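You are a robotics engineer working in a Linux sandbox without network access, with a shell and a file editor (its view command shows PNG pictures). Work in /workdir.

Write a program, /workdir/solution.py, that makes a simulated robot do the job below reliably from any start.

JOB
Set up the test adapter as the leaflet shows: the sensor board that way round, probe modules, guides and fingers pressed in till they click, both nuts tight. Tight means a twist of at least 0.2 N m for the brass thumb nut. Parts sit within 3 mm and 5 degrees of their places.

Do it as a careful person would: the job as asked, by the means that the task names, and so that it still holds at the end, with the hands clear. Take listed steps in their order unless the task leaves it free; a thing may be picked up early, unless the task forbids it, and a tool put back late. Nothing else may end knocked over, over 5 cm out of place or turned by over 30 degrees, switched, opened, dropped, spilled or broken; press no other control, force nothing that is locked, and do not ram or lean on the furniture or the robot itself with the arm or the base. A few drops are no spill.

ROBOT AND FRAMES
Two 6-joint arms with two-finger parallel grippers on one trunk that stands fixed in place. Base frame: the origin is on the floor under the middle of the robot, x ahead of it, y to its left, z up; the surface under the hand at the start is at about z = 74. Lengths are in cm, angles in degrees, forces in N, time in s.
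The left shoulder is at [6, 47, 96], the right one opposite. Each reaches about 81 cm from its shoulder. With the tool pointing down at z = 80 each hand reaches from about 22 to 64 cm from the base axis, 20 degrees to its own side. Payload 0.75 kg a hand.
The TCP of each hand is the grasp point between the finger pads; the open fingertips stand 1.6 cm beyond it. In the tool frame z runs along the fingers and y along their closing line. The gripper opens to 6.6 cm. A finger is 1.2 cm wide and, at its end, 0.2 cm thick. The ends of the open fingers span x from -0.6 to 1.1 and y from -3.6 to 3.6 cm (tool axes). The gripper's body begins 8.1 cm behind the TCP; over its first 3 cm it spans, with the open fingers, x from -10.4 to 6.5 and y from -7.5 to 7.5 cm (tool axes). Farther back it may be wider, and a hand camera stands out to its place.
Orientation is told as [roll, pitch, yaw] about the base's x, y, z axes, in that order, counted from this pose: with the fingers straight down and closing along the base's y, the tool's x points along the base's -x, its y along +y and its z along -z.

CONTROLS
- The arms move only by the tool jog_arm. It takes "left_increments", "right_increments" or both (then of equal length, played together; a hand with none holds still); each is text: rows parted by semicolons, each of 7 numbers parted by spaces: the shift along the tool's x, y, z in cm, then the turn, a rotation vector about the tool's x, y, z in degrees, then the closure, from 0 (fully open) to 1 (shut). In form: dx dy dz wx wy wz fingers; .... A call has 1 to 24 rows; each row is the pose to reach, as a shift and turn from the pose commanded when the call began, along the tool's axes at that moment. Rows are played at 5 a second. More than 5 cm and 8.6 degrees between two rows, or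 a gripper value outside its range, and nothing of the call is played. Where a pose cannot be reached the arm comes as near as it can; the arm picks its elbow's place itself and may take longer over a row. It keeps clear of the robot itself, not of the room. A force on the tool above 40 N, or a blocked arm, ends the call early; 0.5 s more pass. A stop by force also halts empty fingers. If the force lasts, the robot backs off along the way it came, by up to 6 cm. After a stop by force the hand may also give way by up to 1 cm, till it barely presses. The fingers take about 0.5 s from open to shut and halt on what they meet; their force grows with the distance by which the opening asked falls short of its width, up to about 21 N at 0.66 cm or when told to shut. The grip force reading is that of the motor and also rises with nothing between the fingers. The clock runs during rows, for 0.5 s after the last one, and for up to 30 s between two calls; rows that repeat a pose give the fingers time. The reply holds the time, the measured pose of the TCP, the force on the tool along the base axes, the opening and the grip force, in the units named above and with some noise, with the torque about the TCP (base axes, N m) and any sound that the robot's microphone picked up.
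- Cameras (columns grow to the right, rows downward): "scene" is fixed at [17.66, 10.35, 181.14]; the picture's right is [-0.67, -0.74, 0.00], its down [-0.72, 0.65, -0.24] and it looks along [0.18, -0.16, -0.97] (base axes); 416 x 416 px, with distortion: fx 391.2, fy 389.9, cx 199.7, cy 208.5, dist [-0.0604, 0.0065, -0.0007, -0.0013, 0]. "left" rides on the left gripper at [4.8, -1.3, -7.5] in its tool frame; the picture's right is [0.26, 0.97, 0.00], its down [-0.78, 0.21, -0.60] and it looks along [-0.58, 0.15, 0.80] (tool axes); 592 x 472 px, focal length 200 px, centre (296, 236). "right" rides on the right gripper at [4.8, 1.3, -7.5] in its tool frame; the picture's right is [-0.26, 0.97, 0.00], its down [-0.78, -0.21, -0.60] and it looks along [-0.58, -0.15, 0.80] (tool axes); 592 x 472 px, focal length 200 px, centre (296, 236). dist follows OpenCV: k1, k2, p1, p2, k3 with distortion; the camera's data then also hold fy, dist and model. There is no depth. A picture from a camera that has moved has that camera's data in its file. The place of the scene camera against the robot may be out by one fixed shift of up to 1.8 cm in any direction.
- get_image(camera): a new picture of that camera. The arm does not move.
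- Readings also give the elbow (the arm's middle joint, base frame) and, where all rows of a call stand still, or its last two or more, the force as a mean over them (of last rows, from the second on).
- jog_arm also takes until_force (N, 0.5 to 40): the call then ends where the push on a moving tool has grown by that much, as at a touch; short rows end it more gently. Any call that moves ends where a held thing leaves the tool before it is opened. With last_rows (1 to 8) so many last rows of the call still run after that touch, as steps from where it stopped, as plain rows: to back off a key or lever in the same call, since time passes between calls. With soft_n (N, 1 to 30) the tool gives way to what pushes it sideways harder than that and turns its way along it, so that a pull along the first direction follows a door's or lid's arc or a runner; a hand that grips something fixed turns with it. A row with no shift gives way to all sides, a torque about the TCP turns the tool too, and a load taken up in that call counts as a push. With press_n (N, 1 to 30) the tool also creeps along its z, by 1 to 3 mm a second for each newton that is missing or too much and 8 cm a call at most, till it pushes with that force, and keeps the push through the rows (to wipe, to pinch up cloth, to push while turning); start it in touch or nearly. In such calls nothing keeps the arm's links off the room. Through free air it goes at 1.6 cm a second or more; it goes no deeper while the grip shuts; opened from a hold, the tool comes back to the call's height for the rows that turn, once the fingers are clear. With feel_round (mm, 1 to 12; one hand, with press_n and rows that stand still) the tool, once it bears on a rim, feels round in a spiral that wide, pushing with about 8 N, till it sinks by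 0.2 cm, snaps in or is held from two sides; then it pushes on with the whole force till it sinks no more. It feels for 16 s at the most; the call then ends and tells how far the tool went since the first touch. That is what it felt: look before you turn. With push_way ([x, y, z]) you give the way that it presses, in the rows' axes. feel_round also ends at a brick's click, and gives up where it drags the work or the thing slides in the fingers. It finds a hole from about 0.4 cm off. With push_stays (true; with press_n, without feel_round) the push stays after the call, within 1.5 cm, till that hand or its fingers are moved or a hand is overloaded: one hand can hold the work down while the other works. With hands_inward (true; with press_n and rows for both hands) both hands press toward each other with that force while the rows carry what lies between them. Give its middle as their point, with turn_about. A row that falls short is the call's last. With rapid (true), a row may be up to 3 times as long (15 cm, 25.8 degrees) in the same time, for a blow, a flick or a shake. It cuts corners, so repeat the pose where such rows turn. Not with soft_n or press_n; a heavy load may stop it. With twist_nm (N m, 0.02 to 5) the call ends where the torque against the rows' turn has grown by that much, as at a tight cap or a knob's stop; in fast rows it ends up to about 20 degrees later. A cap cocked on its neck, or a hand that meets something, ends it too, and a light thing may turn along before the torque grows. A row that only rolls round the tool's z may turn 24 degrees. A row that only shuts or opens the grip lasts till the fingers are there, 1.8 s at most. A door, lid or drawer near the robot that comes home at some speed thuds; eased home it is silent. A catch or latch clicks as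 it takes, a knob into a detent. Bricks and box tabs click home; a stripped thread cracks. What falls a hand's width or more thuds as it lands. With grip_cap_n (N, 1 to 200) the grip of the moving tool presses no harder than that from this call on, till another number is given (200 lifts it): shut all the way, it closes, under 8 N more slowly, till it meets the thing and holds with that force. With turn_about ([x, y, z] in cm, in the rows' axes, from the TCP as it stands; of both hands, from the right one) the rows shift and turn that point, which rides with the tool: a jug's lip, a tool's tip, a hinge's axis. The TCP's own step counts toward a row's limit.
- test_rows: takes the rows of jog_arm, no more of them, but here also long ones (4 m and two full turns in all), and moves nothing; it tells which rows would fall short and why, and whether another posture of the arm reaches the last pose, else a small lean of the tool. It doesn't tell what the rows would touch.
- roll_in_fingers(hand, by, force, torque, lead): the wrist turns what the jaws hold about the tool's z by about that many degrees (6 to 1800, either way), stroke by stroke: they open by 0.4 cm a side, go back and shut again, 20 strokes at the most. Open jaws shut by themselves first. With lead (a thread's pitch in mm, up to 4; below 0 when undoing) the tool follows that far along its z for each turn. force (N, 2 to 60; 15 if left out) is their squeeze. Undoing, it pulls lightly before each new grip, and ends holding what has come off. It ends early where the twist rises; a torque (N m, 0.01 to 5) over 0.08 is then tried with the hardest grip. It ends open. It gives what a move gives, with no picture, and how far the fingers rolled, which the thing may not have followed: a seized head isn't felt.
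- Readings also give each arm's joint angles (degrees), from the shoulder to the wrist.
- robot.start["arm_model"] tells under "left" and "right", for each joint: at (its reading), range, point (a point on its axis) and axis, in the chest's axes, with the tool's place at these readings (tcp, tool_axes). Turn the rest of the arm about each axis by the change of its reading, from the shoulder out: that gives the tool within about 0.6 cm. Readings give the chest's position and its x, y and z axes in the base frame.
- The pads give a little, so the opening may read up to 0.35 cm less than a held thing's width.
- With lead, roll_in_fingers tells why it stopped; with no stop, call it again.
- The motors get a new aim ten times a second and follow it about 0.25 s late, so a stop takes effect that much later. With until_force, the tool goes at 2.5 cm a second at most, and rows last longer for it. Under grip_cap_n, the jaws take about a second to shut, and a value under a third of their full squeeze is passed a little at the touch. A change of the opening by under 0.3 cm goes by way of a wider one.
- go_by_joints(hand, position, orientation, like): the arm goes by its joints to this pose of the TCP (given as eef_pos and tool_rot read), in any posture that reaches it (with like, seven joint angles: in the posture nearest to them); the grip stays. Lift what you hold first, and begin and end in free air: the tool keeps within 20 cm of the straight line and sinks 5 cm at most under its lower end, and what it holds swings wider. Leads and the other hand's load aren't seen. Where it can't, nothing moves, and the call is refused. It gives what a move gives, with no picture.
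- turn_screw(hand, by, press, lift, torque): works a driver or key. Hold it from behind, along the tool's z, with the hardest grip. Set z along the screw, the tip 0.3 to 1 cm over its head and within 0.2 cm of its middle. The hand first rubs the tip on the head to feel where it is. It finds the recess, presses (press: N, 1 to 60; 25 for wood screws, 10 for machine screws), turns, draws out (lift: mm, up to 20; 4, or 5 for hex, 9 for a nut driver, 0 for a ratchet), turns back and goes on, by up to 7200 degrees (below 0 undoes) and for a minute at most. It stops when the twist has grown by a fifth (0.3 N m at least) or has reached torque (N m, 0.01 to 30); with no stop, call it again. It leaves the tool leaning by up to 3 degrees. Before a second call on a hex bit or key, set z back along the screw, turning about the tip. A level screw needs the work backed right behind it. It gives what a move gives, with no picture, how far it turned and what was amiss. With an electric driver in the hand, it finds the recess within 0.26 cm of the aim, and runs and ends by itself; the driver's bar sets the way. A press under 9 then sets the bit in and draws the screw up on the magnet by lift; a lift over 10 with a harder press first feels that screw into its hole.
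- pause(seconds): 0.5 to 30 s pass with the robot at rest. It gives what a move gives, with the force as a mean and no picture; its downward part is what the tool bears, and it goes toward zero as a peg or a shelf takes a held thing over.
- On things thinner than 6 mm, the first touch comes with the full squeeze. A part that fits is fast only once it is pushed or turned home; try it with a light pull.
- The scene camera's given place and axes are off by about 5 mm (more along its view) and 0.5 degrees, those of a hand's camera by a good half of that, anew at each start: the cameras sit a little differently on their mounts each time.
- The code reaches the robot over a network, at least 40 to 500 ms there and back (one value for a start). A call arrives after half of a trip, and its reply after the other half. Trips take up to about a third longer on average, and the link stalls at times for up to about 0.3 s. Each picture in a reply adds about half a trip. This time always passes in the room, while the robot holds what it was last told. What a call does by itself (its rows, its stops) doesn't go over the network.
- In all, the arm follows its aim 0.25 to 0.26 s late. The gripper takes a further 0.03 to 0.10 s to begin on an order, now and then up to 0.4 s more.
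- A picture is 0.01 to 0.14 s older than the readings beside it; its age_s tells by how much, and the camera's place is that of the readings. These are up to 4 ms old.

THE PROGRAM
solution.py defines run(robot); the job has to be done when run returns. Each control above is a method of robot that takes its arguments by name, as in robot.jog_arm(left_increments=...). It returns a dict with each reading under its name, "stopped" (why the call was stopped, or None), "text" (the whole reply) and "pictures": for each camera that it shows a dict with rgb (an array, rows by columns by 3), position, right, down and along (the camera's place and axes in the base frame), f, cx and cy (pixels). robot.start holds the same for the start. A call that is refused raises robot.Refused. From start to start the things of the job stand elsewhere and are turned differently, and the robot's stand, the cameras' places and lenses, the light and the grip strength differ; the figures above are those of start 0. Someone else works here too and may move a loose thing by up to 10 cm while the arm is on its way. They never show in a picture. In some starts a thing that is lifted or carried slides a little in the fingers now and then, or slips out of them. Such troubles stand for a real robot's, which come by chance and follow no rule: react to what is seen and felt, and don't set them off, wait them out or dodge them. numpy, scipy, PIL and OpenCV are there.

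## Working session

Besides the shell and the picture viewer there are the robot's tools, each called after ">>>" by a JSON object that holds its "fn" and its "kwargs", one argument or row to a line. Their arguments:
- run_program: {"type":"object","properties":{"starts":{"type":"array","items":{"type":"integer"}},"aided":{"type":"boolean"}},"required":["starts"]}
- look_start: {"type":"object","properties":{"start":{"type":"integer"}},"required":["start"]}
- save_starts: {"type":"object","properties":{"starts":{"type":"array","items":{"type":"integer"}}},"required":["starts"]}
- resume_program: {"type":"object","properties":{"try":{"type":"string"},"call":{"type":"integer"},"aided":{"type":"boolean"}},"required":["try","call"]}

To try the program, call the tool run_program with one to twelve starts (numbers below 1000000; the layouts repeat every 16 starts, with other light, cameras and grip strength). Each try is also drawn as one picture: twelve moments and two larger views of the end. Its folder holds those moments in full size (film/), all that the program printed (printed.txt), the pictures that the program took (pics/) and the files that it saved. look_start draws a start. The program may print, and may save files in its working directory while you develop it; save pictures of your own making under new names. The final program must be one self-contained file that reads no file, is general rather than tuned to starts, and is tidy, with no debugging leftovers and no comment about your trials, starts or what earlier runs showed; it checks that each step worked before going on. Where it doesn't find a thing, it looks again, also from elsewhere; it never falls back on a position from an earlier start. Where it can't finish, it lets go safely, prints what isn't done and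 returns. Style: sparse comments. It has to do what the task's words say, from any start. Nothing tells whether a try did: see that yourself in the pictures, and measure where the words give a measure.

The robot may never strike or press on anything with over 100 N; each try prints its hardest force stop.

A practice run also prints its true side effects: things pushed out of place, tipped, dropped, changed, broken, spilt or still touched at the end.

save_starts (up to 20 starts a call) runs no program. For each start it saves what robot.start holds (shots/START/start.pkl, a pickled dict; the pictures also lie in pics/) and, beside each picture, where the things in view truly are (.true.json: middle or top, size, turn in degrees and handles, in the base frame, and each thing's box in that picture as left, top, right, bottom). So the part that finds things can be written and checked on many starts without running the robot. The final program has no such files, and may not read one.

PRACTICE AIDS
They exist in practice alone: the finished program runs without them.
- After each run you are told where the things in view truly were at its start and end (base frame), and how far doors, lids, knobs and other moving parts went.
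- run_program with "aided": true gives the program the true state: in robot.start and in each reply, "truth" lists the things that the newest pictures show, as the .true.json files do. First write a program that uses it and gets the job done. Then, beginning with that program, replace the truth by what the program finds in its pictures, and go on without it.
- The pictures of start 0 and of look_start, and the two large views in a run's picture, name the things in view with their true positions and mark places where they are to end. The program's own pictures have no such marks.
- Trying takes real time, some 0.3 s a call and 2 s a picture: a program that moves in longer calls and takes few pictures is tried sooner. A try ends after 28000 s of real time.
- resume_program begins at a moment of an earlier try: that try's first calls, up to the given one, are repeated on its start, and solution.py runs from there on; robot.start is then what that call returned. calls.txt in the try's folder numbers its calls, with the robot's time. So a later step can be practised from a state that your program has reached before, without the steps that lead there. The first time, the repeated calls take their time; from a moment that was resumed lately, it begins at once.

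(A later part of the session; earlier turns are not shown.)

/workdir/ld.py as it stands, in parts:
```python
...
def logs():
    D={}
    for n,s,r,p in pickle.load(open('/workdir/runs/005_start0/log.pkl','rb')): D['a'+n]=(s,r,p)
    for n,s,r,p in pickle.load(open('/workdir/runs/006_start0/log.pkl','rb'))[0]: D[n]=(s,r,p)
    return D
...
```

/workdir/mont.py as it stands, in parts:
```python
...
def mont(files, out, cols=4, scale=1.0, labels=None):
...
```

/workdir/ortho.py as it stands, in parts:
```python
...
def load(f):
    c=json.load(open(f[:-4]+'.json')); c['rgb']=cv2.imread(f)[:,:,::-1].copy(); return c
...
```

```bash
cd /workdir && cat src/b_vision.py && cat dev.py calib.py ld.py mont.py
```

```text
# ------------------------------------------------------- edge-based vision

class Shape:
    """A part as the camera sees it: edges to match and solids that hide them."""

    def __init__(self):
        self.lines, self.rings, self.rods, self.boxes, self.drums = [], [], [], [], []

    def line(self, a, b, weight=1.0):
        self.lines.append(np.r_[a, b, weight])
        return self

    def rect(self, centre, size, z, weight=1.0):
        corners = [(centre[0] + i * size[0] / 2, centre[1] + j * size[1] / 2, z)
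                   for i, j in ((-1, -1), (1, -1), (1, 1), (-1, 1))]
        for k in range(4):
            self.line(corners[k], corners[k - 1], weight)
        return self

    def solid(self, centre, size, z0, z1):
        self.boxes.append(np.array([[centre[0] - size[0] / 2, centre[1] - size[1] / 2, z0],
                                    [centre[0] + size[0] / 2, centre[1] + size[1] / 2, z1]]))
        return self

    def box(self, centre, size, z0, z1, top=1.0, sides=1.0, foot=1.0):
        if top:
            self.rect(centre, size, z1, top)
        if foot:
            self.rect(centre, size, z0, foot)
        for i in (-1, 1) if sides else ():
            for j in (-1, 1):
                x, y = centre[0] + i * size[0] / 2, centre[1] + j * size[1] / 2
                self.line((x, y, z0), (x, y, z1), sides)
        return self.solid(centre, size, z0, z1)

    def ring(self, centre, radius, z, weight=1.0):
        self.rings.append(np.r_[centre, z, radius, weight])
        return self

    def drum(self, centre, radius, z0, z1, top=1.0, sides=1.0, foot=1.0):
        if top:
            self.ring(centre, radius, z1, top)
        if foot:
            self.ring(centre, radius, z0, foot)
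        if sides:
            self.rods.append(np.r_[centre, z0, z1, radius, sides])
        self.drums.append(np.r_[centre, z0, z1, radius])
        return self

    def add(self, other, at=(0, 0, 0), weight=1.0):
        x, y, z = at
        if weight:
            self.lines += [(v + [x, y, z, x, y, z, 0]) * [1, 1, 1, 1, 1, 1, weight] for v in other.lines]
            self.rings += [(v + [x, y, z, 0, 0]) * [1, 1, 1, 1, weight] for v in other.rings]
            self.rods += [(v + [x, y, z, z, 0, 0]) * [1, 1, 1, 1, 1, weight] for v in other.rods]
        self.boxes += [v + [x, y, z] for v in other.boxes]
        self.drums += [v + [x, y, z, z, 0] for v in other.drums]
        return self

    def samples(self, eye, pitch):
        """Edge points, tangents and weights, about pitch radians apart as seen from the eye."""
        lines = list(self.lines)
        for x, y, z0, z1, r, w in self.rods:
            d = eye[:2] - (x, y)
            if norm(d) > r * 1.05:
                for s in (-1, 1):
                    a = np.arctan2(d[1], d[0]) + s * np.arccos(r / norm(d))
                    u, v = x + r * np.cos(a), y + r * np.sin(a)
                    lines.append(np.array([u, v, z0, u, v, z1, w]))
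        out = []
        if lines:
            L = np.array(lines)
            a, d = L[:, :3], L[:, 3:6] - L[:, :3]
            sight = a + d / 2 - eye
            span = np.linalg.norm(np.cross(d, sight), axis=1) / (sight ** 2).sum(1)
            count = np.clip((span / pitch).astype(int), 0, 60)
            k = np.repeat(np.arange(len(L)), count)
            t = (np.arange(len(k)) - np.repeat(np.cumsum(count) - count, count) + 0.75) / (count[k] + 0.5)
            out.append(np.c_[a[k] + d[k] * t[:, None], d[k] / np.linalg.norm(d[k], axis=1)[:, None], L[k, 6]])
        for x, y, z, r, w in self.rings:
            n = int(np.clip(2 * np.pi * r / norm(eye - (x, y, z)) / pitch, 8, 80))
            c, s = np.cos(np.arange(n) * 2 * np.pi / n), np.sin(np.arange(n) * 2 * np.pi / n)
            out.append(np.c_[x + r * c, y + r * s, np.full(n, z), -s, c, np.zeros(n), np.full(n, w)])
        out = np.vstack(out)
        return out[:, :3], out[:, 3:6], out[:, 6]

    def hides(self, eye, points, grow):
        """Which points lie behind the solids, grown by that much."""
        ray = points - eye
        ray = np.where(np.abs(ray) < 1e-9, 1e-9, ray)
        hidden = np.zeros(len(points), bool)
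        if self.boxes:
            B = np.array(self.boxes)
            t0 = (B[:, None, 0] - grow - eye) / ray
            t1 = (B[:, None, 1] + grow - eye) / ray
            enter, leave = np.minimum(t0, t1).max(2), np.maximum(t0, t1).min(2)
            hidden |= ((enter < leave) & (enter < 1) & (leave > 0)).any(0)
        for x, y, z0, z1, r in self.drums:
            o = eye[:2] - (x, y)
            a, b = (ray[:, :2] ** 2).sum(1), ray[:, :2] @ o
            root = np.sqrt(np.maximum(b * b - a * (o @ o - (r + grow) ** 2), 0))
            t0, t1 = (z0 - grow - eye[2]) / ray[:, 2], (z1 + grow - eye[2]) / ray[:, 2]
            enter = np.maximum((-b - root) / a, np.minimum(t0, t1))
            leave = np.minimum((-b + root) / a, np.maximum(t0, t1))
            hidden |= (enter < leave) & (enter < 1) & (leave > 0)
        return hidden


class View:
    """One picture; pose is the camera's frame (right, down, along)."""

    def __init__(self, picture):
        self.rgb = np.ascontiguousarray(picture['rgb'][:, :, :3])
        self.image = cv2.GaussianBlur(self.rgb.astype(np.float32), (0, 0), 0.6)
        self.focal = np.array([picture['f'], picture.get('fy', picture['f'])], float)
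        self.centre = np.array([picture['cx'], picture['cy']], float) - 0.5
        self.dist = picture.get('dist')
        u, _, vt = np.linalg.svd(np.array([picture['right'], picture['down'], picture['along']], float).T)
        self.pose = frame(picture['position'], u @ vt)
        self.free = np.zeros(self.rgb.shape[:2], np.uint8)
        self.free[3:-3, 3:-3] = 1

    def pixels(self, local):
        xy = local[..., :2] / np.maximum(local[..., 2:], 0.3)
        if self.dist is not None:
            k1, k2, p1, p2, k3 = self.dist
            x, y = np.clip(xy[..., 0], -1.2, 1.2), np.clip(xy[..., 1], -1.2, 1.2)
            r2 = x * x + y * y
            k = 1 + r2 * (k1 + r2 * (k2 + r2 * k3))
            xy = np.stack([x * k + 2 * p1 * x * y + p2 * (r2 + 2 * x * x),
                           y * k + p1 * (r2 + 2 * y * y) + 2 * p2 * x * y], -1)
        return xy * self.focal + self.centre

    def project(self, points):
        return self.pixels(apply(inv(self.pose), points))

    def sees(self, uv):
        h, w = self.free.shape
        uv = np.rint(uv).astype(int)
        return self.free[np.clip(uv[..., 1], 0, h - 1), np.clip(uv[..., 0], 0, w - 1)] > 0

    def read(self, uv, image=None):
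        uv = np.asarray(uv, np.float32)
        return cv2.remap(self.image if image is None else image, uv[..., 0], uv[..., 1],
                         cv2.INTER_LINEAR, borderMode=cv2.BORDER_REPLICATE)


class Fit:
    """A fitted pose, its information matrix, and how well the picture bears it out."""

    def __init__(self, pose, info, share, count):
        self.pose, self.info, self.share, self.count = pose, info, share, count


def visible_edges(view, shape, T, others=(), pitch=4.0):
    eye = apply(inv(T), view.pose[:3, 3])
    points, tangents, weights = shape.samples(eye, pitch / view.focal[0])
    local = apply(inv(view.pose) @ T, points)
    keep = (local[:, 2] > 1.5) & view.sees(view.pixels(local))
    points, tangents, weights = points[keep], tangents[keep], weights[keep]
    keep = ~shape.hides(eye, points, -0.025)
    for other, place in others:
        keep &= ~other.hides(apply(inv(place), view.pose[:3, 3]), apply(inv(place) @ T, points), 0.08)
    return points[keep], tangents[keep], weights[keep]


def edge_normals(view, C, points, tangents):
    uv = view.pixels(apply(C, points))
    along = view.pixels(apply(C, points + 0.02 * tangents)) - uv
    along /= np.maximum(np.linalg.norm(along, axis=1), 1e-9)[:, None]
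    return uv, along[:, ::-1] * [1, -1]


def edge_profiles(view, uv, normals, reach):
    """Colour gradient across each edge, at half-pixel steps within reach."""
    steps = np.arange(-reach - 1, reach + 1.01, 0.5)
    spots = uv[:, None] + steps[None, :, None] * normals[:, None]
    side = (normals[:, ::-1] * [1, -1])[:, None] * 1.3
    colour = (view.read(spots) + view.read(spots + side) + view.read(spots - side)) / 3
    change = np.sqrt(((colour[:, 4:] - colour[:, :-4]) ** 2).mean(2)) / 2
    level = (colour[:, 4:] + colour[:, :-4]).mean(2) / 2
    return steps[2:-2], change / (0.35 + level / 150) * view.sees(spots[:, 2:-2])


def edge_offsets(view, uv, normals, reach):
    """Distance to the likeliest image edge along each normal, and its strength."""
    steps, g = edge_profiles(view, uv, normals, reach + 1)
    mid = g[:, 1:-1]
    peak = (mid >= g[:, :-2]) & (mid > g[:, 2:]) & (g[:, :-2] > 0) & (g[:, 2:] > 0)
    merit = peak * mid / (mid + 8) * np.exp(-0.5 * (steps[1:-1] / (0.7 * reach)) ** 2)
    k, n = merit.argmax(1) + 1, np.arange(len(g))
    a, b, c = g[n, k - 1], g[n, k], g[n, k + 1]
    offset = steps[k] + 0.25 * np.clip((a - c) / np.minimum(a - 2 * b + c, -1e-6), -1, 1)
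    return offset, np.where(merit.max(1) > 0, np.clip((b - 1.2) / 4, 0, 1), 0)


def edge_jacobian(view, C, points, normals):
    """Change of the edge offsets per cm and degree along the shape's own axes."""
    local = apply(C, points)
    n = normals * view.focal
    g = np.c_[n, -(n * local[:, :2]).sum(1) / local[:, 2]] / local[:, 2:] @ C[:3, :3]
    return np.c_[g, np.radians(np.cross(points, g))]


def refine(view, shape, T, prior, info, others=(), reaches=(6, 4, 3, 2, 2)):
    """Pulls the shape onto the picture's edges; prior and info say what was known."""
    share, count, total = 0.0, 0, info
    for reach in reaches:
        points, tangents, weights = visible_edges(view, shape, T, others)
        if len(points) < 6:
            return Fit(T, info, 0.0, 0)
        C = inv(view.pose) @ T
        uv, normals = edge_normals(view, C, points, tangents)
        offset, strength = edge_offsets(view, uv, normals, reach)
        J = edge_jacobian(view, C, points, normals)
        back, step = between(T, prior), np.zeros(6)
        for scale in (reach, reach / 2, max(reach / 4, 0.6), max(reach / 4, 0.6)):
            w = 0.7 * weights * strength / (1 + ((offset - J @ step) / scale) ** 2) ** 2
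            total = J.T @ (J * w[:, None]) + info
            step = np.linalg.solve(total, J.T @ (w * offset) + info @ back)
        T = nudge(T, step)
        hit = weights * strength * np.exp(-0.5 * ((offset - J @ step) / 0.8) ** 2)
        share, count = float(hit.sum() / weights.sum()), float(hit.sum())
    return Fit(T, total, share, count)


def spread(*sigmas):
    return np.diag(1 / np.square(np.hstack(sigmas).astype(float)))


def carried(info, D):
    """Information about a frame, told along the axes of the frame D within it."""
    R, p = D[:3, :3], D[:3, 3]
    A = np.zeros((6, 6))
    A[:3, :3] = A[3:, 3:] = R
    A[:3, 3:] = np.radians(np.cross(p, R.T).T)
    return A.T @ info @ A


def edge_field(view):
    """Per direction, how well an edge of that direction is borne out near each pixel."""
    if not hasattr(view, 'field'):
        dx, dy = (cv2.Sobel(view.image, cv2.CV_32F, i, 1 - i, scale=1 / 8) for i in (1, 0))
        xx, xy, yy = (dx * dx).mean(2), (dx * dy).mean(2), (dy * dy).mean(2)
        size = np.sqrt(xx + yy) / (0.35 + view.image.mean(2) / 150)
        angle = 0.5 * np.arctan2(2 * xy, xx - yy)
        strength = np.clip((size - 1.2) / 5, 0, 1)
        view.field = np.array([
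            cv2.GaussianBlur(cv2.dilate((strength * np.cos(angle - k * np.pi / 12) ** 12).astype(np.float32),
                                        np.ones((3, 3), np.uint8)), (0, 0), 1.2) for k in range(12)])
        view.field[:, view.free == 0] = 0.3
    return view.field


def locate(view, shape, prior, info, others=(), tries=3):
    """Searches the prior's range for the pose whose edges match best, then refines it."""
    points, tangents, weights = visible_edges(view, shape, prior, others, pitch=6.0)
    if len(points) < 6:
        return Fit(prior, info, 0.0, 0)
    field, rng = edge_field(view), np.random.default_rng(1)
    pick = rng.permutation(len(points))[:160]
    points, tangents, weights = points[pick], tangents[pick], weights[pick]
    C = inv(view.pose) @ prior
    normals = edge_normals(view, C, points, tangents)[1]
    bins = np.rint(np.arctan2(normals[:, 1], normals[:, 0]) * 12 / np.pi).astype(int) % 12
    root = np.linalg.cholesky(np.linalg.inv(info))

    def merit(z):
        steps = z @ root.T
        turns = Rotation.from_rotvec(steps[:, 3:], degrees=True).as_matrix()
        uv = np.rint(view.pixels(apply(C, points @ turns.transpose(0, 2, 1) + steps[:, None, :3]))).astype(int)
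        found = field[bins, np.clip(uv[..., 1], 0, field.shape[1] - 1), np.clip(uv[..., 0], 0, field.shape[2] - 1)]
        return found @ weights / weights.sum() - 0.004 * (z ** 2).sum(1)

    z = np.vstack([np.zeros(6), rng.normal(size=(1500, 6))])
    z = z[np.argsort(-merit(z))[:24]]
    for width in (0.4, 0.3, 0.2, 0.12, 0.07):
        trial = z[:, None] + width * rng.normal(size=(len(z), 40, 6))
        trial[:, 0] = z
        scores = merit(trial.reshape(-1, 6)).reshape(len(z), -1)
        z = trial[np.arange(len(z)), scores.argmax(1)][np.argsort(-scores.max(1))]
    starts = [prior]
    for candidate in z:
        T = nudge(prior, root @ candidate)
        gaps = [np.abs(view.project(apply(T, points)) - view.project(apply(S, points))).mean() for S in starts]
        if min(gaps) > 1.5 and len(starts) <= tries:
            starts.append(T)
    fits = [refine(view, shape, T, prior, info, others, (5, 3, 2, 2)) for T in starts]
    return max(fits, key=lambda f: f.share * min(1.0, f.count / max(g.count for g in fits) + 0.2 if f.count else 0)
               - 0.003 * between(prior, f.pose) @ info @ between(prior, f.pose))
import glob, numpy as np
np.set_printoptions(precision=2,suppress=True,linewidth=170)
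for _f in sorted(glob.glob('/workdir/src/*.py')): exec(compile(open(_f).read(),_f,'exec'))
from ld import *
def draw(view,items,s=2,box=None,gam=1,others=()):
    im=view.rgb[:,:,::-1]
    if gam!=1: im=(255*(im/255.)**gam).astype(np.uint8)
    x0,y0,w,h=box or (0,0,im.shape[1],im.shape[0])
    im=cv2.resize(im[y0:y0+h,x0:x0+w],None,fx=s,fy=s,interpolation=cv2.INTER_CUBIC)
    for k,(shape,T) in enumerate(items):
        p,t,w=visible_edges(view,shape,T,others,pitch=3)
        for u in (view.project(apply(T,p))+0.5-[x0,y0])*s-0.5:
            cv2.circle(im,(int(round(u[0]*16)),int(round(u[1]*16))),10,[(0,0,255),(255,0,255),(0,255,255),(255,255,0)][k%4],-1,cv2.LINE_AA,4)
    return im
def back(view,uv,z):
    d=view.pose[:3,:3]@np.r_[(np.array(uv)-view.centre)/view.focal,1]; o=view.pose[:3,3]
    return o+d*(z-o[2])/d[2]
def darkmask(view):
    g=cv2.GaussianBlur(view.rgb.max(2),(0,0),1)<75
    g=cv2.morphologyEx(g.astype(np.uint8),cv2.MORPH_OPEN,np.ones((5,5),np.uint8))
    n,l=cv2.connectedComponents(g); m=np.isin(l,[x for x in set(l[-3,:]) if x])
    view.free[cv2.dilate(m.astype(np.uint8),np.ones((11,11),np.uint8))>0]=0
from dev import *
def fit_params(make,P,free,obs,iters=6,reach=2.5,verbose=True,others=None):
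    """obs: list of [view,T]; optimises the free params and all poses."""
    P=dict(P)
    for it in range(iters):
        sh=make(P); shs=[make({**P,k:P[k]+1e-5}) for k in free]
        n=len(free); H=np.eye(n)*1e-1; g=np.zeros(n); keepd=[]
        for o in obs:
            view,T=o[0],o[1]
            eye=apply(inv(T),view.pose[:3,3]); C=inv(view.pose)@T
            p,t,w=sh.samples(eye,3/view.focal[0]); loc=apply(C,p)
            keep=(loc[:,2]>1.5)&view.sees(view.pixels(loc))&~sh.hides(eye,p,-0.025)
            ps=[s.samples(eye,3/view.focal[0])[0] for s in shs]
            if any(len(x)!=len(p) for x in ps) or keep.sum()<10: keepd.append(None); continue
            p0=p[keep]; uv,nr=edge_normals(view,C,p0,t[keep]); off,st=edge_offsets(view,uv,nr,reach)
            J=edge_jacobian(view,C,p0,nr)
            K=np.array([((view.pixels(apply(C,x[keep]))-uv)*nr).sum(1)/1e-5 for x in ps]).T
            W=w[keep]*st/(1+(off/(reach/2.5))**2)**2
            A=J.T@(J*W[:,None])+np.eye(6)*1e-2; B=J.T@(K*W[:,None]); b=J.T@(W*off); Ai=np.linalg.inv(A)
            H+=K.T@(K*W[:,None])-B.T@Ai@B; g+=K.T@(W*off)-B.T@Ai@b; keepd.append((Ai,B,b))
        d=np.linalg.solve(H,g)
        for k,x in zip(free,d): P[k]+=x
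        for o,kd in zip(obs,keepd):
            if kd: o[1]=nudge(o[1],kd[0]@(kd[2]-kd[1]@d))
    if verbose: print({k:'%.3f~%.3f'%(P[k],s) for k,s in zip(free,np.sqrt(np.diag(np.linalg.inv(H))))})
    return P
def cam_prior(view,T,own=(0.5,0.5,0.2,0.2,0.2,1),pos=0.8,ang=3.5):
    D=inv(view.pose@frame((0,0,9)))@T
    cov=np.linalg.inv(carried(spread([pos]*3,[ang]*3),D))+np.diag(np.square(own))
    return np.linalg.inv(cov)
import pickle, numpy as np, cv2
from mont import mont
np.set_printoptions(precision=2,suppress=True,linewidth=170)
def logs():
    D={}
    for n,s,r,p in pickle.load(open('/workdir/runs/005_start0/log.pkl','rb')): D['a'+n]=(s,r,p)
    for n,s,r,p in pickle.load(open('/workdir/runs/006_start0/log.pkl','rb'))[0]: D[n]=(s,r,p)
    return D
def crop(im,x,y,w,h,s,gam=1,grid=0):
    c=im[max(y,0):y+h,max(x,0):x+w,::-1]
    if gam!=1: c=(255*(c/255.)**gam).astype(np.uint8)
    c=cv2.resize(c,None,fx=s,fy=s,interpolation=cv2.INTER_CUBIC)
    return c
import sys, cv2, numpy as np
def mont(files, out, cols=4, scale=1.0, labels=None):
    ims=[cv2.imread(f) if isinstance(f,str) else f for f in files]
    ims=[cv2.resize(i,None,fx=scale,fy=scale,interpolation=cv2.INTER_CUBIC) for i in ims]
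    h=max(i.shape[0] for i in ims); w=max(i.shape[1] for i in ims)
    rows=(len(ims)+cols-1)//cols
    M=np.zeros((rows*h,cols*w,3),np.uint8)
    for k,i in enumerate(ims):
        r,c=divmod(k,cols); M[r*h:r*h+i.shape[0],c*w:c*w+i.shape[1]]=i
        l=labels[k] if labels else (files[k].split('/')[-1] if isinstance(files[k],str) else str(k))
        cv2.putText(M,str(l),(c*w+3,r*h+14),0,0.45,(0,255,255),1)
    cv2.imwrite(out,M)
if __name__=='__main__':
    mont(sys.argv[4:],sys.argv[1],int(sys.argv[2]),float(sys.argv[3]))
```

View /workdir/start0/pics/000_scene.png

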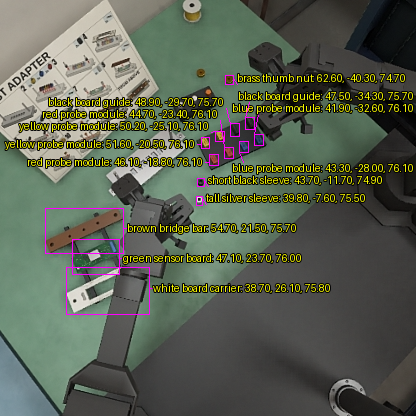

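```bash
cd /workdir && cat probe_lib.py kin.py t1.py t2.py && cat solution.py | head -80 && ls runs/* | head -60 && cat shots/0/*scene*.true.json 2>/dev/null | head -50; ls shots/0 shots/0/pics
```

```text
import numpy as np, time, os, pickle
from scipy.spatial.transform import Rotation as Rot
R0=np.diag([-1.,1,-1])
def rpy(r): return Rot.from_euler('xyz',r,degrees=True).as_matrix()@R0
def torpy(R): return Rot.from_matrix(R@R0).as_euler('xyz',degrees=True)
def Rz(a): return Rot.from_euler('z',a,degrees=True).as_matrix()
def tilt(yaw,t,spin=0): return Rz(yaw)@Rot.from_euler('y',-t,degrees=True).as_matrix()@Rz(spin)@R0
class Arm:
    def __init__(s,robot,side):
        s.robot,s.side=robot,side
        s.p=np.array(robot.start[side+'_eef_pos']); s.R=rpy(robot.start[side+'_tool_rot']); s.g=0
    def go(s,p,R,g=None,step=3.0,quiet=False,**kw):
        g=s.g if g is None else g
        while True:
            d=s.R.T@(np.array(p)-s.p); w=Rot.from_matrix(s.R.T@R).as_rotvec(degrees=True)
            n=int(max(1,np.ceil(np.linalg.norm(d)/step),np.ceil(np.linalg.norm(w)/7)))
            m=min(n,22)
            rows=[np.r_[d*k/n,w*k/n,g] for k in range(1,m+1)]
            rows+=[rows[-1]]*2
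            r=s.robot.jog_arm(**{s.side+'_increments':';'.join(' '.join('%.4f'%v for v in x) for x in rows)},**kw)
            s.p=s.p+s.R@rows[-1][:3]; s.R=s.R@Rot.from_rotvec(rows[-1][3:6],degrees=True).as_matrix(); s.g=g
            if not quiet: print(s.side,'t',r['t'],'cmd',s.p.round(2),torpy(s.R).round(1),'read',r[s.side+'_eef_pos'],r[s.side+'_tool_rot'],r[s.side+'_ft_force'],r['stopped'])
            if m==n: return r
import numpy as np
from scipy.spatial.transform import Rotation as Rot
R0=np.diag([-1.,1,-1])
def rx(a): return Rot.from_euler('x',a,degrees=True).as_matrix()
def ry(a): return Rot.from_euler('y',a,degrees=True).as_matrix()
def rz(a): return Rot.from_euler('z',a,degrees=True).as_matrix()
def rpy(r): return Rot.from_euler('xyz',r,degrees=True).as_matrix()@R0
M=np.diag([1.,-1,1]); TF=ry(-90)@R0
def fk(q,side):
    A=rz(q[0])@ry(q[1]); e=np.array([6,-47,96.])+A@[6,0,30]
    B=A@ry(q[2]-90); w=e+B@[30,0,0]
    R=B@rx(q[3])@ry(q[4])@rx(q[5])@TF
    p=w+20*R[:,2]
    return (M@p,M@R@M) if side=='left' else (p,R)
def ik(p,R,side):
    if side=='left': p,R=M@p,M@R@M
    w=p-20*R[:,2]-[6,-47,96]
    q0=np.degrees(np.arctan2(w[1],w[0])); d=np.linalg.norm(w); a=np.hypot(6,30); b=30
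    bend=np.degrees(np.arccos(np.clip((d*d-a*a-b*b)/(2*a*b),-1,1)))
    el=np.degrees(np.arcsin(w[2]/d))+np.degrees(np.arccos(np.clip((d*d+a*a-b*b)/(2*a*d),-1,1)))
    off=np.degrees(np.arctan2(6,30)); q1=90-off-el; q2=bend+off
    B=rz(q0)@ry(q1+q2-90); E=Rot.from_matrix(B.T@R@TF.T).as_euler('XYX',degrees=True)
    return np.array([q0,q1,q2,*E])
from calib import *
import time
D=logs()
def base(P):
    s=Shape().box((0,0),(P['w'],P['l']),-P['h'],0,foot=0.3,sides=0.5)
    for k in range(6): s.rect((0,(2.5-k)*P['p']),(P['sw'],P['sl']),0,0.7)
    for i in (-1,1):
        s.drum((0,i*9.5),P['r'],0,P['z1'],top=0,foot=0.5)
        s.drum((0,i*9.5),P['r2'],P['z1'],P['z2'],foot=0)
        s.box((0,i*(P['l']/2+P['tl']/2)),(P['tw'],P['tl']),-P['h'],-P['th'],foot=0,sides=0)
    return s
P=dict(w=9,l=22.9,h=2.6,p=1.9,sw=2.1,sl=1.3,r=0.38,r2=0.4,z1=6.5,z2=8.4,tl=2.2,tw=2.4,th=2.2)
obs=[]
for n in ['base1','base2','base3','base4','base5','base6','base7','base8','base9','base10','baseL1','abaseL1','abase2','abase3','abase4','abase5','abase6','agrip1','bar1','leaf2']:
    v=View(D[n][2]); darkmask(v); T=frame((58,-5,76.6)); t=time.time()
    f=locate(v,base(P),T,cam_prior(v,T))
    print(n,'%.2f %.0f %.2fs'%(f.share,f.count,time.time()-t)); obs.append([v,f.pose,n])
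P=fit_params(base,P,list(P),obs,8,5)
for o in obs:
    T=frame((58,-5,76.6)); o[1]=locate(o[0],base(P),T,cam_prior(o[0],T)).pose
P=fit_params(base,P,list(P),obs,8,2.5)
for v,T,n in obs:
    s,r,_=D[n]; tool=frame(r[s+'_eef_pos'],Rotation.from_euler('xyz',r[s+'_tool_rot'],degrees=True).as_matrix()@DOWN)
    true=frame((58,-5,74+P['h']))@inv(T)@tool
    print(n.ljust(8),s[0],np.delete(r[s+'_joint angles'],2),'world',true[:3,3]-tool[:3,3],unrot(true[:3,:3]@tool[:3,:3].T),'dq',joints_for(s,true)-joints_for(s,tool))
mont([draw(v,[(base(P),T)],1) for v,T,n in obs[:12]],'v/a.png',3,1,[o[2] for o in obs])
data=[]
for v,T,n in obs:
    s,r,_=D[n]; tool=frame(r[s+'_eef_pos'],Rotation.from_euler('xyz',r[s+'_tool_rot'],degrees=True).as_matrix()@DOWN)
    f=refine(v,base(P),T,T,np.eye(6)*1e-3,reaches=(2,2))
    data.append((n,s,np.delete(r[s+'_joint angles'],2),tool,v.pose,inv(v.pose)@f.pose,f.info))
pickle.dump(data,open('kdata.pkl','wb'))
from calib import *
from scipy.optimize import least_squares
data=[d for d in pickle.load(open('kdata.pkl','rb')) if d[1]=='right' and d[0] not in('base8',)]
def pred(x,d,mode):
    n,s,q,tool,cam,C,info=d
    F=forward(s,q); G=forward(s,q+x[:6])
    if mode==0: true=G@inv(F)@tool
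    if mode==1: true=frame(tool[:3,3],(G@inv(F)@tool)[:3,:3])
    if mode==2:
        true=G@inv(F)@tool; true=nudge(true,x[18:24])
    camt=nudge(true@inv(tool)@cam,x[6:12])
    B=nudge(frame((58,-5,76.1)),x[12:18])
    return inv(camt)@B
for mode in (0,1,2):
    sig=np.r_[[5]*6,[.3]*3,[.3]*3,[1,1,.1],[.05,.05,.3],[1]*3,[4]*3]
    def res(x): return np.r_[np.concatenate([between(d[5],pred(x,d,mode))/np.r_[[.03]*3,[.15]*3] for d in data]),x/sig]
    o=least_squares(res,np.zeros(24)); print(mode,o.cost,o.x.reshape(4,6))
    print(np.array([between(d[5],pred(o.x,d,mode)) for d in data]).std(0))
for d in data: print(d[0].ljust(8),between(d[5],pred(o.x,d,mode)),np.sqrt(np.diag(np.linalg.inv(d[6]))))
import numpy as np, time, os, pickle
from scipy.spatial.transform import Rotation as Rot
R0=np.diag([-1.,1,-1])
def rpy(r): return Rot.from_euler('xyz',r,degrees=True).as_matrix()@R0
def torpy(R): return Rot.from_matrix(R@R0).as_euler('xyz',degrees=True)
def Rz(a): return Rot.from_euler('z',a,degrees=True).as_matrix()
def tilt(yaw,t,spin=0): return Rz(yaw)@Rot.from_euler('y',-t,degrees=True).as_matrix()@Rz(spin)@R0
class Arm:
    def __init__(s,robot,side):
        s.robot,s.side=robot,side
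        s.p=np.array(robot.start[side+'_eef_pos']); s.R=rpy(robot.start[side+'_tool_rot']); s.g=0
    def go(s,p,R,g=None,step=3.0,quiet=False,**kw):
        g=s.g if g is None else g
        while True:
            d=s.R.T@(np.array(p)-s.p); w=Rot.from_matrix(s.R.T@R).as_rotvec(degrees=True)
            n=int(max(1,np.ceil(np.linalg.norm(d)/step),np.ceil(np.linalg.norm(w)/7)))
            m=min(n,22)
            rows=[np.r_[d*k/n,w*k/n,g] for k in range(1,m+1)]
            rows+=[rows[-1]]*2
            r=s.robot.jog_arm(**{s.side+'_increments':';'.join(' '.join('%.4f'%v for v in x) for x in rows)},**kw)
            s.p=s.p+s.R@rows[-1][:3]; s.R=s.R@Rot.from_rotvec(rows[-1][3:6],degrees=True).as_matrix(); s.g=g
            if not quiet: print(s.side,'t',r['t'],'cmd',s.p.round(2),torpy(s.R).round(1),'read',r[s.side+'_eef_pos'],r[s.side+'_tool_rot'],r[s.side+'_ft_force'],r['stopped'])
            if m==n: return r
import numpy as np
from scipy.spatial.transform import Rotation as Rot
R0=np.diag([-1.,1,-1])
def rx(a): return Rot.from_euler('x',a,degrees=True).as_matrix()
def ry(a): return Rot.from_euler('y',a,degrees=True).as_matrix()
def rz(a): return Rot.from_euler('z',a,degrees=True).as_matrix()
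def rpy(r): return Rot.from_euler('xyz',r,degrees=True).as_matrix()@R0
M=np.diag([1.,-1,1]); TF=ry(-90)@R0
def fk(q,side):
    A=rz(q[0])@ry(q[1]); e=np.array([6,-47,96.])+A@[6,0,30]
    B=A@ry(q[2]-90); w=e+B@[30,0,0]
    R=B@rx(q[3])@ry(q[4])@rx(q[5])@TF
    p=w+20*R[:,2]
    return (M@p,M@R@M) if side=='left' else (p,R)
def ik(p,R,side):
    if side=='left': p,R=M@p,M@R@M
    w=p-20*R[:,2]-[6,-47,96]
    q0=np.degrees(np.arctan2(w[1],w[0])); d=np.linalg.norm(w); a=np.hypot(6,30); b=30
    bend=np.degrees(np.arccos(np.clip((d*d-a*a-b*b)/(2*a*b),-1,1)))
    el=np.degrees(np.arcsin(w[2]/d))+np.degrees(np.arccos(np.clip((d*d+a*a-b*b)/(2*a*d),-1,1)))
    off=np.degrees(np.arctan2(6,30)); q1=90-off-el; q2=bend+off
    B=rz(q0)@ry(q1+q2-90); E=Rot.from_matrix(B.T@R@TF.T).as_euler('XYX',degrees=True)
    return np.array([q0,q1,q2,*E])
def run(robot):
    L=Arm(robot,'left'); A=Arm(robot,'right')
    fr=[]
    def rec(tag,r,pic=False):
        fr.append((tag,A.p.copy(),A.R.copy(),{k:v for k,v in r.items() if k not in('pictures','truth')},robot.get_image(camera='right')['pictures']['right'] if pic else None))
    def rows(rs):
        r=robot.jog_arm(right_increments=';'.join(' '.join('%.4f'%v for v in np.r_[A.R.T@x,0,0,0,A.g]) for x in rs)); A.p=A.p+rs[-1]; return r
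    L.go([30,45,100],rpy([0,0,0]),quiet=True)
    A.go([50,-20,100],tilt(20,30),quiet=True)
    A.go([52,-14,94],tilt(0,20,90),quiet=True)
    A.go([56,-6,92],tilt(0,40,179),quiet=True)
    rec('go',A.go([57,-5,82],tilt(0,40,180),g=1,quiet=True))
    for k in range(3): rec('pause',robot.pause(seconds=0.5))
    for ax in range(3):
        e=np.eye(3)[ax]*0.15
        for k,s in enumerate([1]*5+[-1]*10+[1]*5): rec('ax%d'%ax,rows([s*e]),k%2==0)
    rng=np.random.default_rng(0)
    for k in range(12):
        d=np.array([57,-5,82])+rng.normal(size=3)*0.5-A.p
        rec('plain',rows([d,d]))
        amp=[0.8,0.8,0.6,0.6,0.4,0.4,0.25,0.25,0.1,0.1,0,0] if k%2 else [0.6,0.5,0.4,0.3,0.2,0.1,0,0]
        sg=[1,1,-1,-1]*3 if k%2 else [1,-1]*4
        rec('dith%d'%(k%2),rows([a*s*np.array([1,0.3,-0.8]) for a,s in zip(amp,sg)]),True)
    pickle.dump(fr,open('log.pkl','wb'))
runs/002_start7:
pics

runs/003_start0:
calls.txt
film
film.png
pics
printed.txt
solution.py

runs/004_start1:
calls.txt
film
film.png
pics
printed.txt
solution.py

runs/004_start2:
calls.txt
film
film.png
pics
printed.txt
solution.py

runs/004_start3:
calls.txt
film
film.png
pics
printed.txt
solution.py

runs/004_start4:
calls.txt
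film
film.png
pics
printed.txt
solution.py

runs/004_start5:
calls.txt
film
film.png
pics
printed.txt
solution.py

runs/004_start6:
calls.txt
film
film.png
pics
printed.txt
solution.py

runs/004_start7:
shots/0:
pics
start.pkl

shots/0/pics:
000_left.json
000_left.png
000_left.true.json
000_right.json
000_right.png
000_right.true.json
000_scene.json
000_scene.png
000_scene.true.json
```

```bash
cd /workdir && cat shots/0/pics/000_scene.true.json | python3 -c "
import json,sys
d=json.load(sys.stdin)
for x in (d if isinstance(d,list) else d.get('things',d)): print(x)
"; python3 -c "
from ld import *
D=logs()
ns=['tray1','tray2','tray3','tray4','tray5','fing0','fing1','nut1','grip1']
mont([D[n][2]['rgb'][:,:,::-1].copy() for n in ns],'v/a.png',3,1,ns)
print(list(D))
"
```

```text
{'name': 'white board carrier', 'centre': [38.7, 26.1, 75.8], 'size': [21.6, 5.6, 1.3], 'yaw': -106.0, 'tilt': 0, 'foot_top_z': [75.2, 76.4], 'box': [66, 267, 149, 314]}
{'name': 'green sensor board', 'centre': [47.1, 23.7, 76.0], 'size': [12.4, 4.6, 1.6], 'yaw': -106.0, 'tilt': 0, 'foot_top_z': [75.2, 76.8], 'box': [72, 239, 119, 274]}
{'name': 'brown bridge bar', 'centre': [54.7, 21.5, 75.7], 'size': [21.6, 3.6, 1.0], 'yaw': -106.0, 'tilt': 0, 'foot_top_z': [75.2, 76.2], 'box': [45, 208, 123, 253]}
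{'name': 'short black sleeve', 'centre': [43.7, -11.7, 74.9], 'size': [1.8, 1.8, 1.8], 'yaw': -129.0, 'tilt': 0, 'foot_top_z': [74.0, 75.8], 'box': [197, 178, 204, 186]}
{'name': 'tall silver sleeve', 'centre': [43.5, -0.1, 75.5], 'size': [1.8, 1.8, 3.0], 'yaw': -101.0, 'tilt': 0, 'foot_top_z': [74.0, 77.0]}
{'name': 'short black sleeve', 'centre': [50.0, 2.5, 74.9], 'size': [1.8, 1.8, 1.8], 'yaw': -61.0, 'tilt': 0, 'foot_top_z': [74.0, 75.8]}
{'name': 'tall silver sleeve', 'centre': [39.8, -7.6, 75.5], 'size': [1.8, 1.8, 3.0], 'yaw': -73.0, 'tilt': 0, 'foot_top_z': [74.0, 77.0], 'box': [196, 196, 202, 205]}
{'name': 'red probe module', 'centre': [46.1, -18.8, 76.1], 'size': [1.5, 2.6, 3.2], 'yaw': -107.0, 'tilt': 0, 'foot_top_z': [74.5, 77.7], 'box': [209, 154, 218, 165]}
{'name': 'blue probe module', 'centre': [43.3, -28.0, 76.1], 'size': [1.5, 2.6, 3.2], 'yaw': -107.0, 'tilt': 0, 'foot_top_z': [74.5, 77.7], 'box': [239, 141, 248, 152]}
{'name': 'yellow probe module', 'centre': [51.6, -20.5, 76.1], 'size': [1.5, 2.6, 3.2], 'yaw': -107.0, 'tilt': 0, 'foot_top_z': [74.5, 77.7], 'box': [201, 137, 209, 148]}
{'name': 'yellow probe module', 'centre': [50.2, -25.1, 76.1], 'size': [1.5, 2.6, 3.2], 'yaw': -107.0, 'tilt': 0, 'foot_top_z': [74.5, 77.7], 'box': [215, 131, 224, 141]}
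{'name': 'red probe module', 'centre': [44.7, -23.4, 76.1], 'size': [1.5, 2.6, 3.2], 'yaw': -107.0, 'tilt': 0, 'foot_top_z': [74.5, 77.7], 'box': [224, 147, 233, 158]}
{'name': 'blue probe module', 'centre': [41.9, -32.6, 76.1], 'size': [1.5, 2.6, 3.2], 'yaw': -107.0, 'tilt': 0, 'foot_top_z': [74.5, 77.7], 'box': [254, 134, 263, 145]}
{'name': 'black board guide', 'centre': [48.9, -29.7, 75.7], 'size': [1.2, 3.2, 2.2], 'yaw': -107.0, 'tilt': 0, 'foot_top_z': [74.6, 76.8], 'box': [230, 123, 239, 136]}
{'name': 'brass thumb nut', 'centre': [62.6, -40.3, 74.7], 'size': [2.6, 2.6, 1.4], 'yaw': -94.0, 'tilt': 0, 'foot_top_z': [74.0, 75.4], 'box': [225, 75, 233, 84]}
{'name': 'black board guide', 'centre': [47.5, -34.3, 75.7], 'size': [1.2, 3.2, 2.2], 'yaw': -107.0, 'tilt': 0, 'foot_top_z': [74.6, 76.8], 'box': [245, 117, 254, 129]}
['aleaf1', 'aleaf2', 'aleaf3', 'aleaf4', 'abase1', 'abase2', 'abase3', 'abase4', 'abase5', 'abase6', 'abase7', 'abase8', 'abase9', 'atray1', 'atray2', 'atray3', 'atray4', 'afing1', 'anut1', 'agrip1', 'agrip2', 'acar1', 'acar2', 'acar3', 'abrd1', 'abrd2', 'abar1', 'abaseL1', 'aleafL1', 'aleafL2', 'base1', 'base2', 'base3', 'base4', 'base5', 'base6', 'base7', 'base8', 'base9', 'base10', 'leaf2', 'tray1', 'fing0', 'tray2', 'tray3', 'tray4', 'tray5', 'fing1', 'nut1', 'grip1', 'grip2', 'car1', 'brd1', 'bar1', 'baseL1', 'leafL1']
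```

View /workdir/v/a.png

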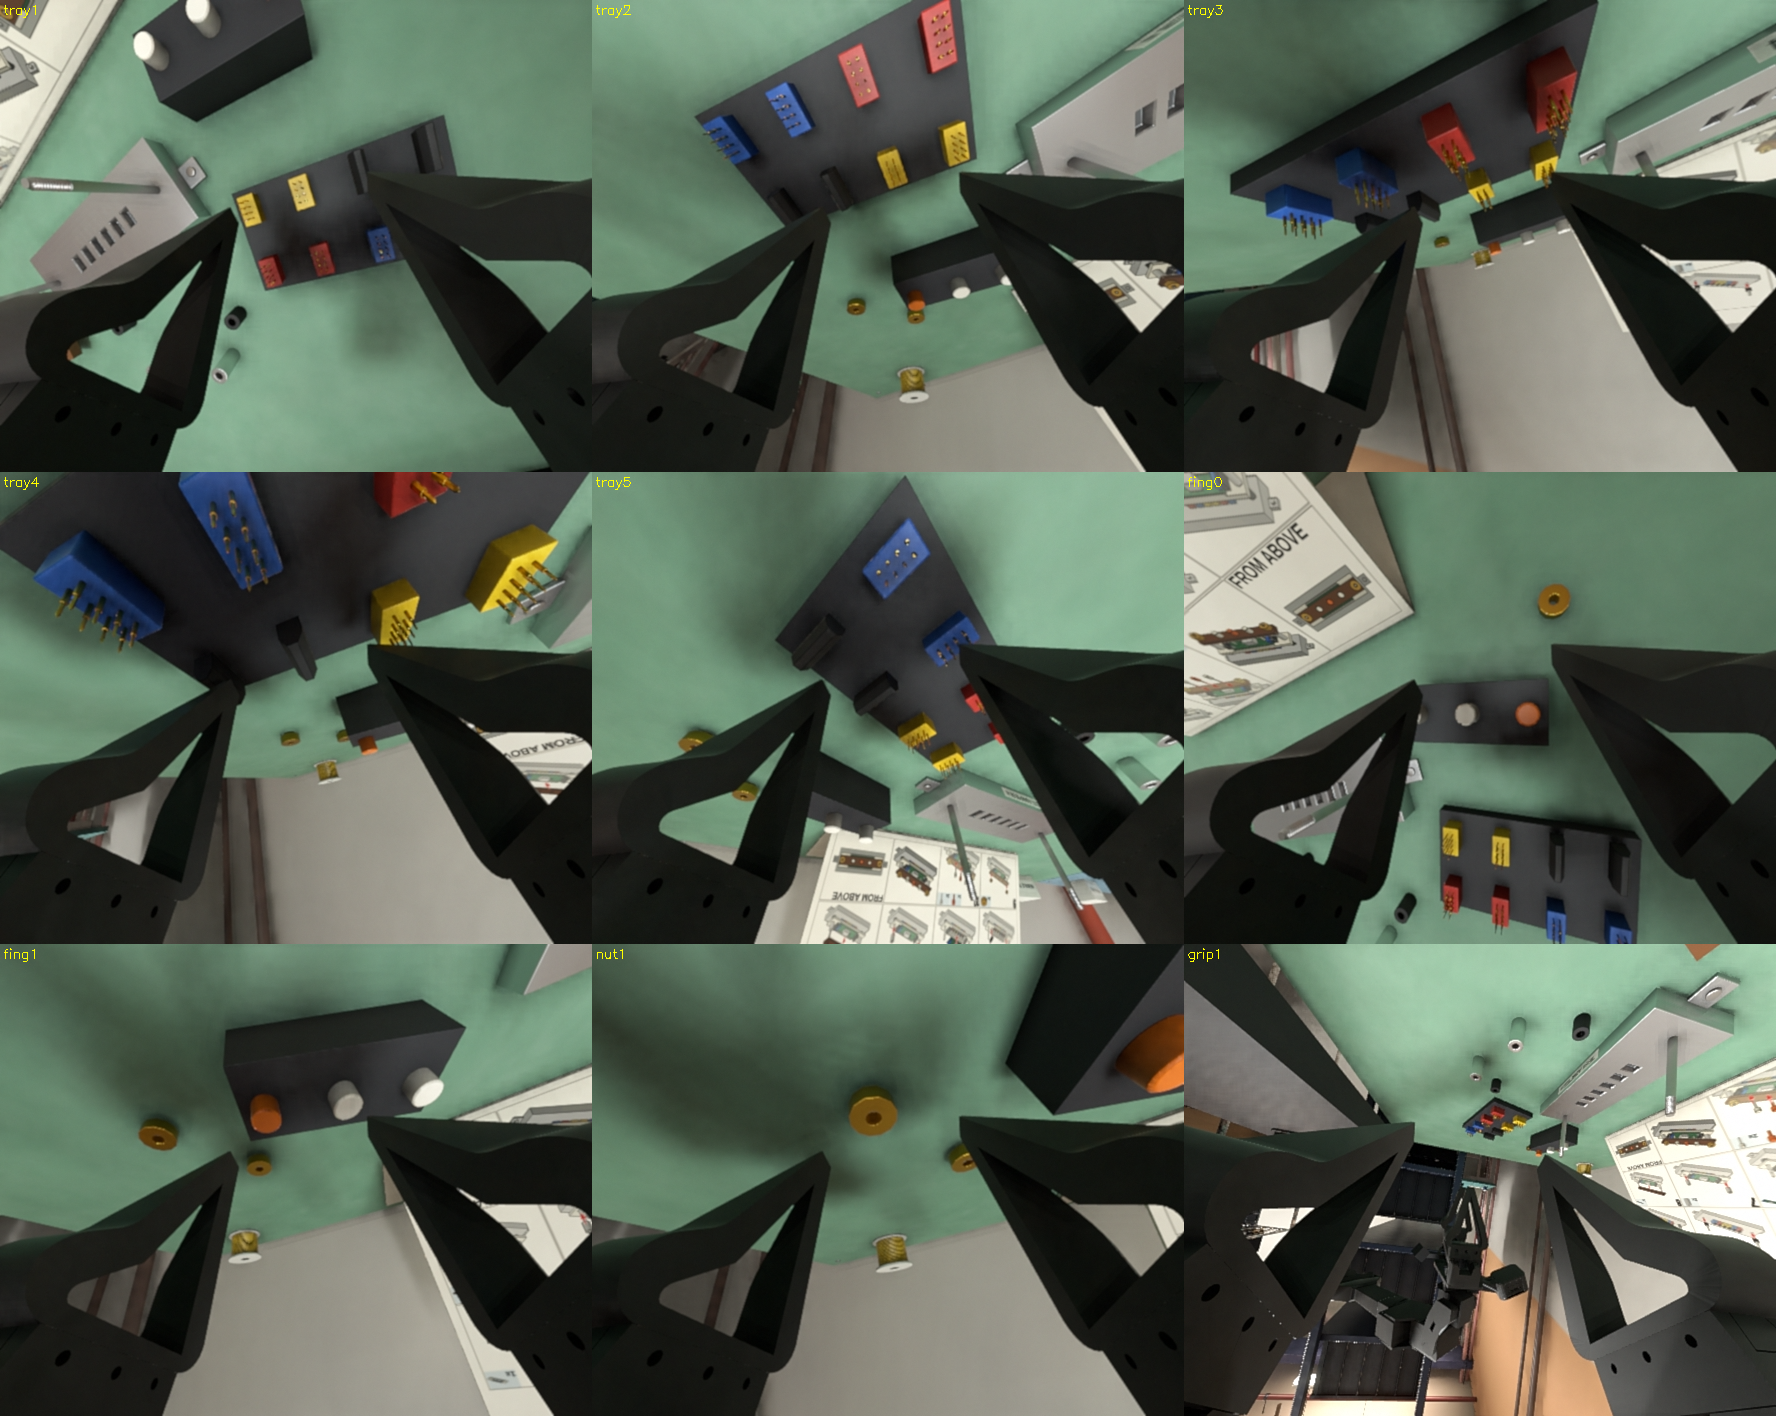

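```bash
cd /workdir && python3 -c "
from ld import *
D=logs()
ns=['car1','brd1','bar1','acar1','acar2','acar3','abrd1','abrd2','grip2']
mont([D[n][2]['rgb'][:,:,::-1].copy() for n in ns],'v/a.png',3,1,ns)
ns=['leaf2','leafL1']
mont([D[n][2]['rgb'][:,:,::-1].copy() for n in ns],'v/b.png',2,1.6,ns)
"; ls v
```

```text
a.png
b.png
c.png
```

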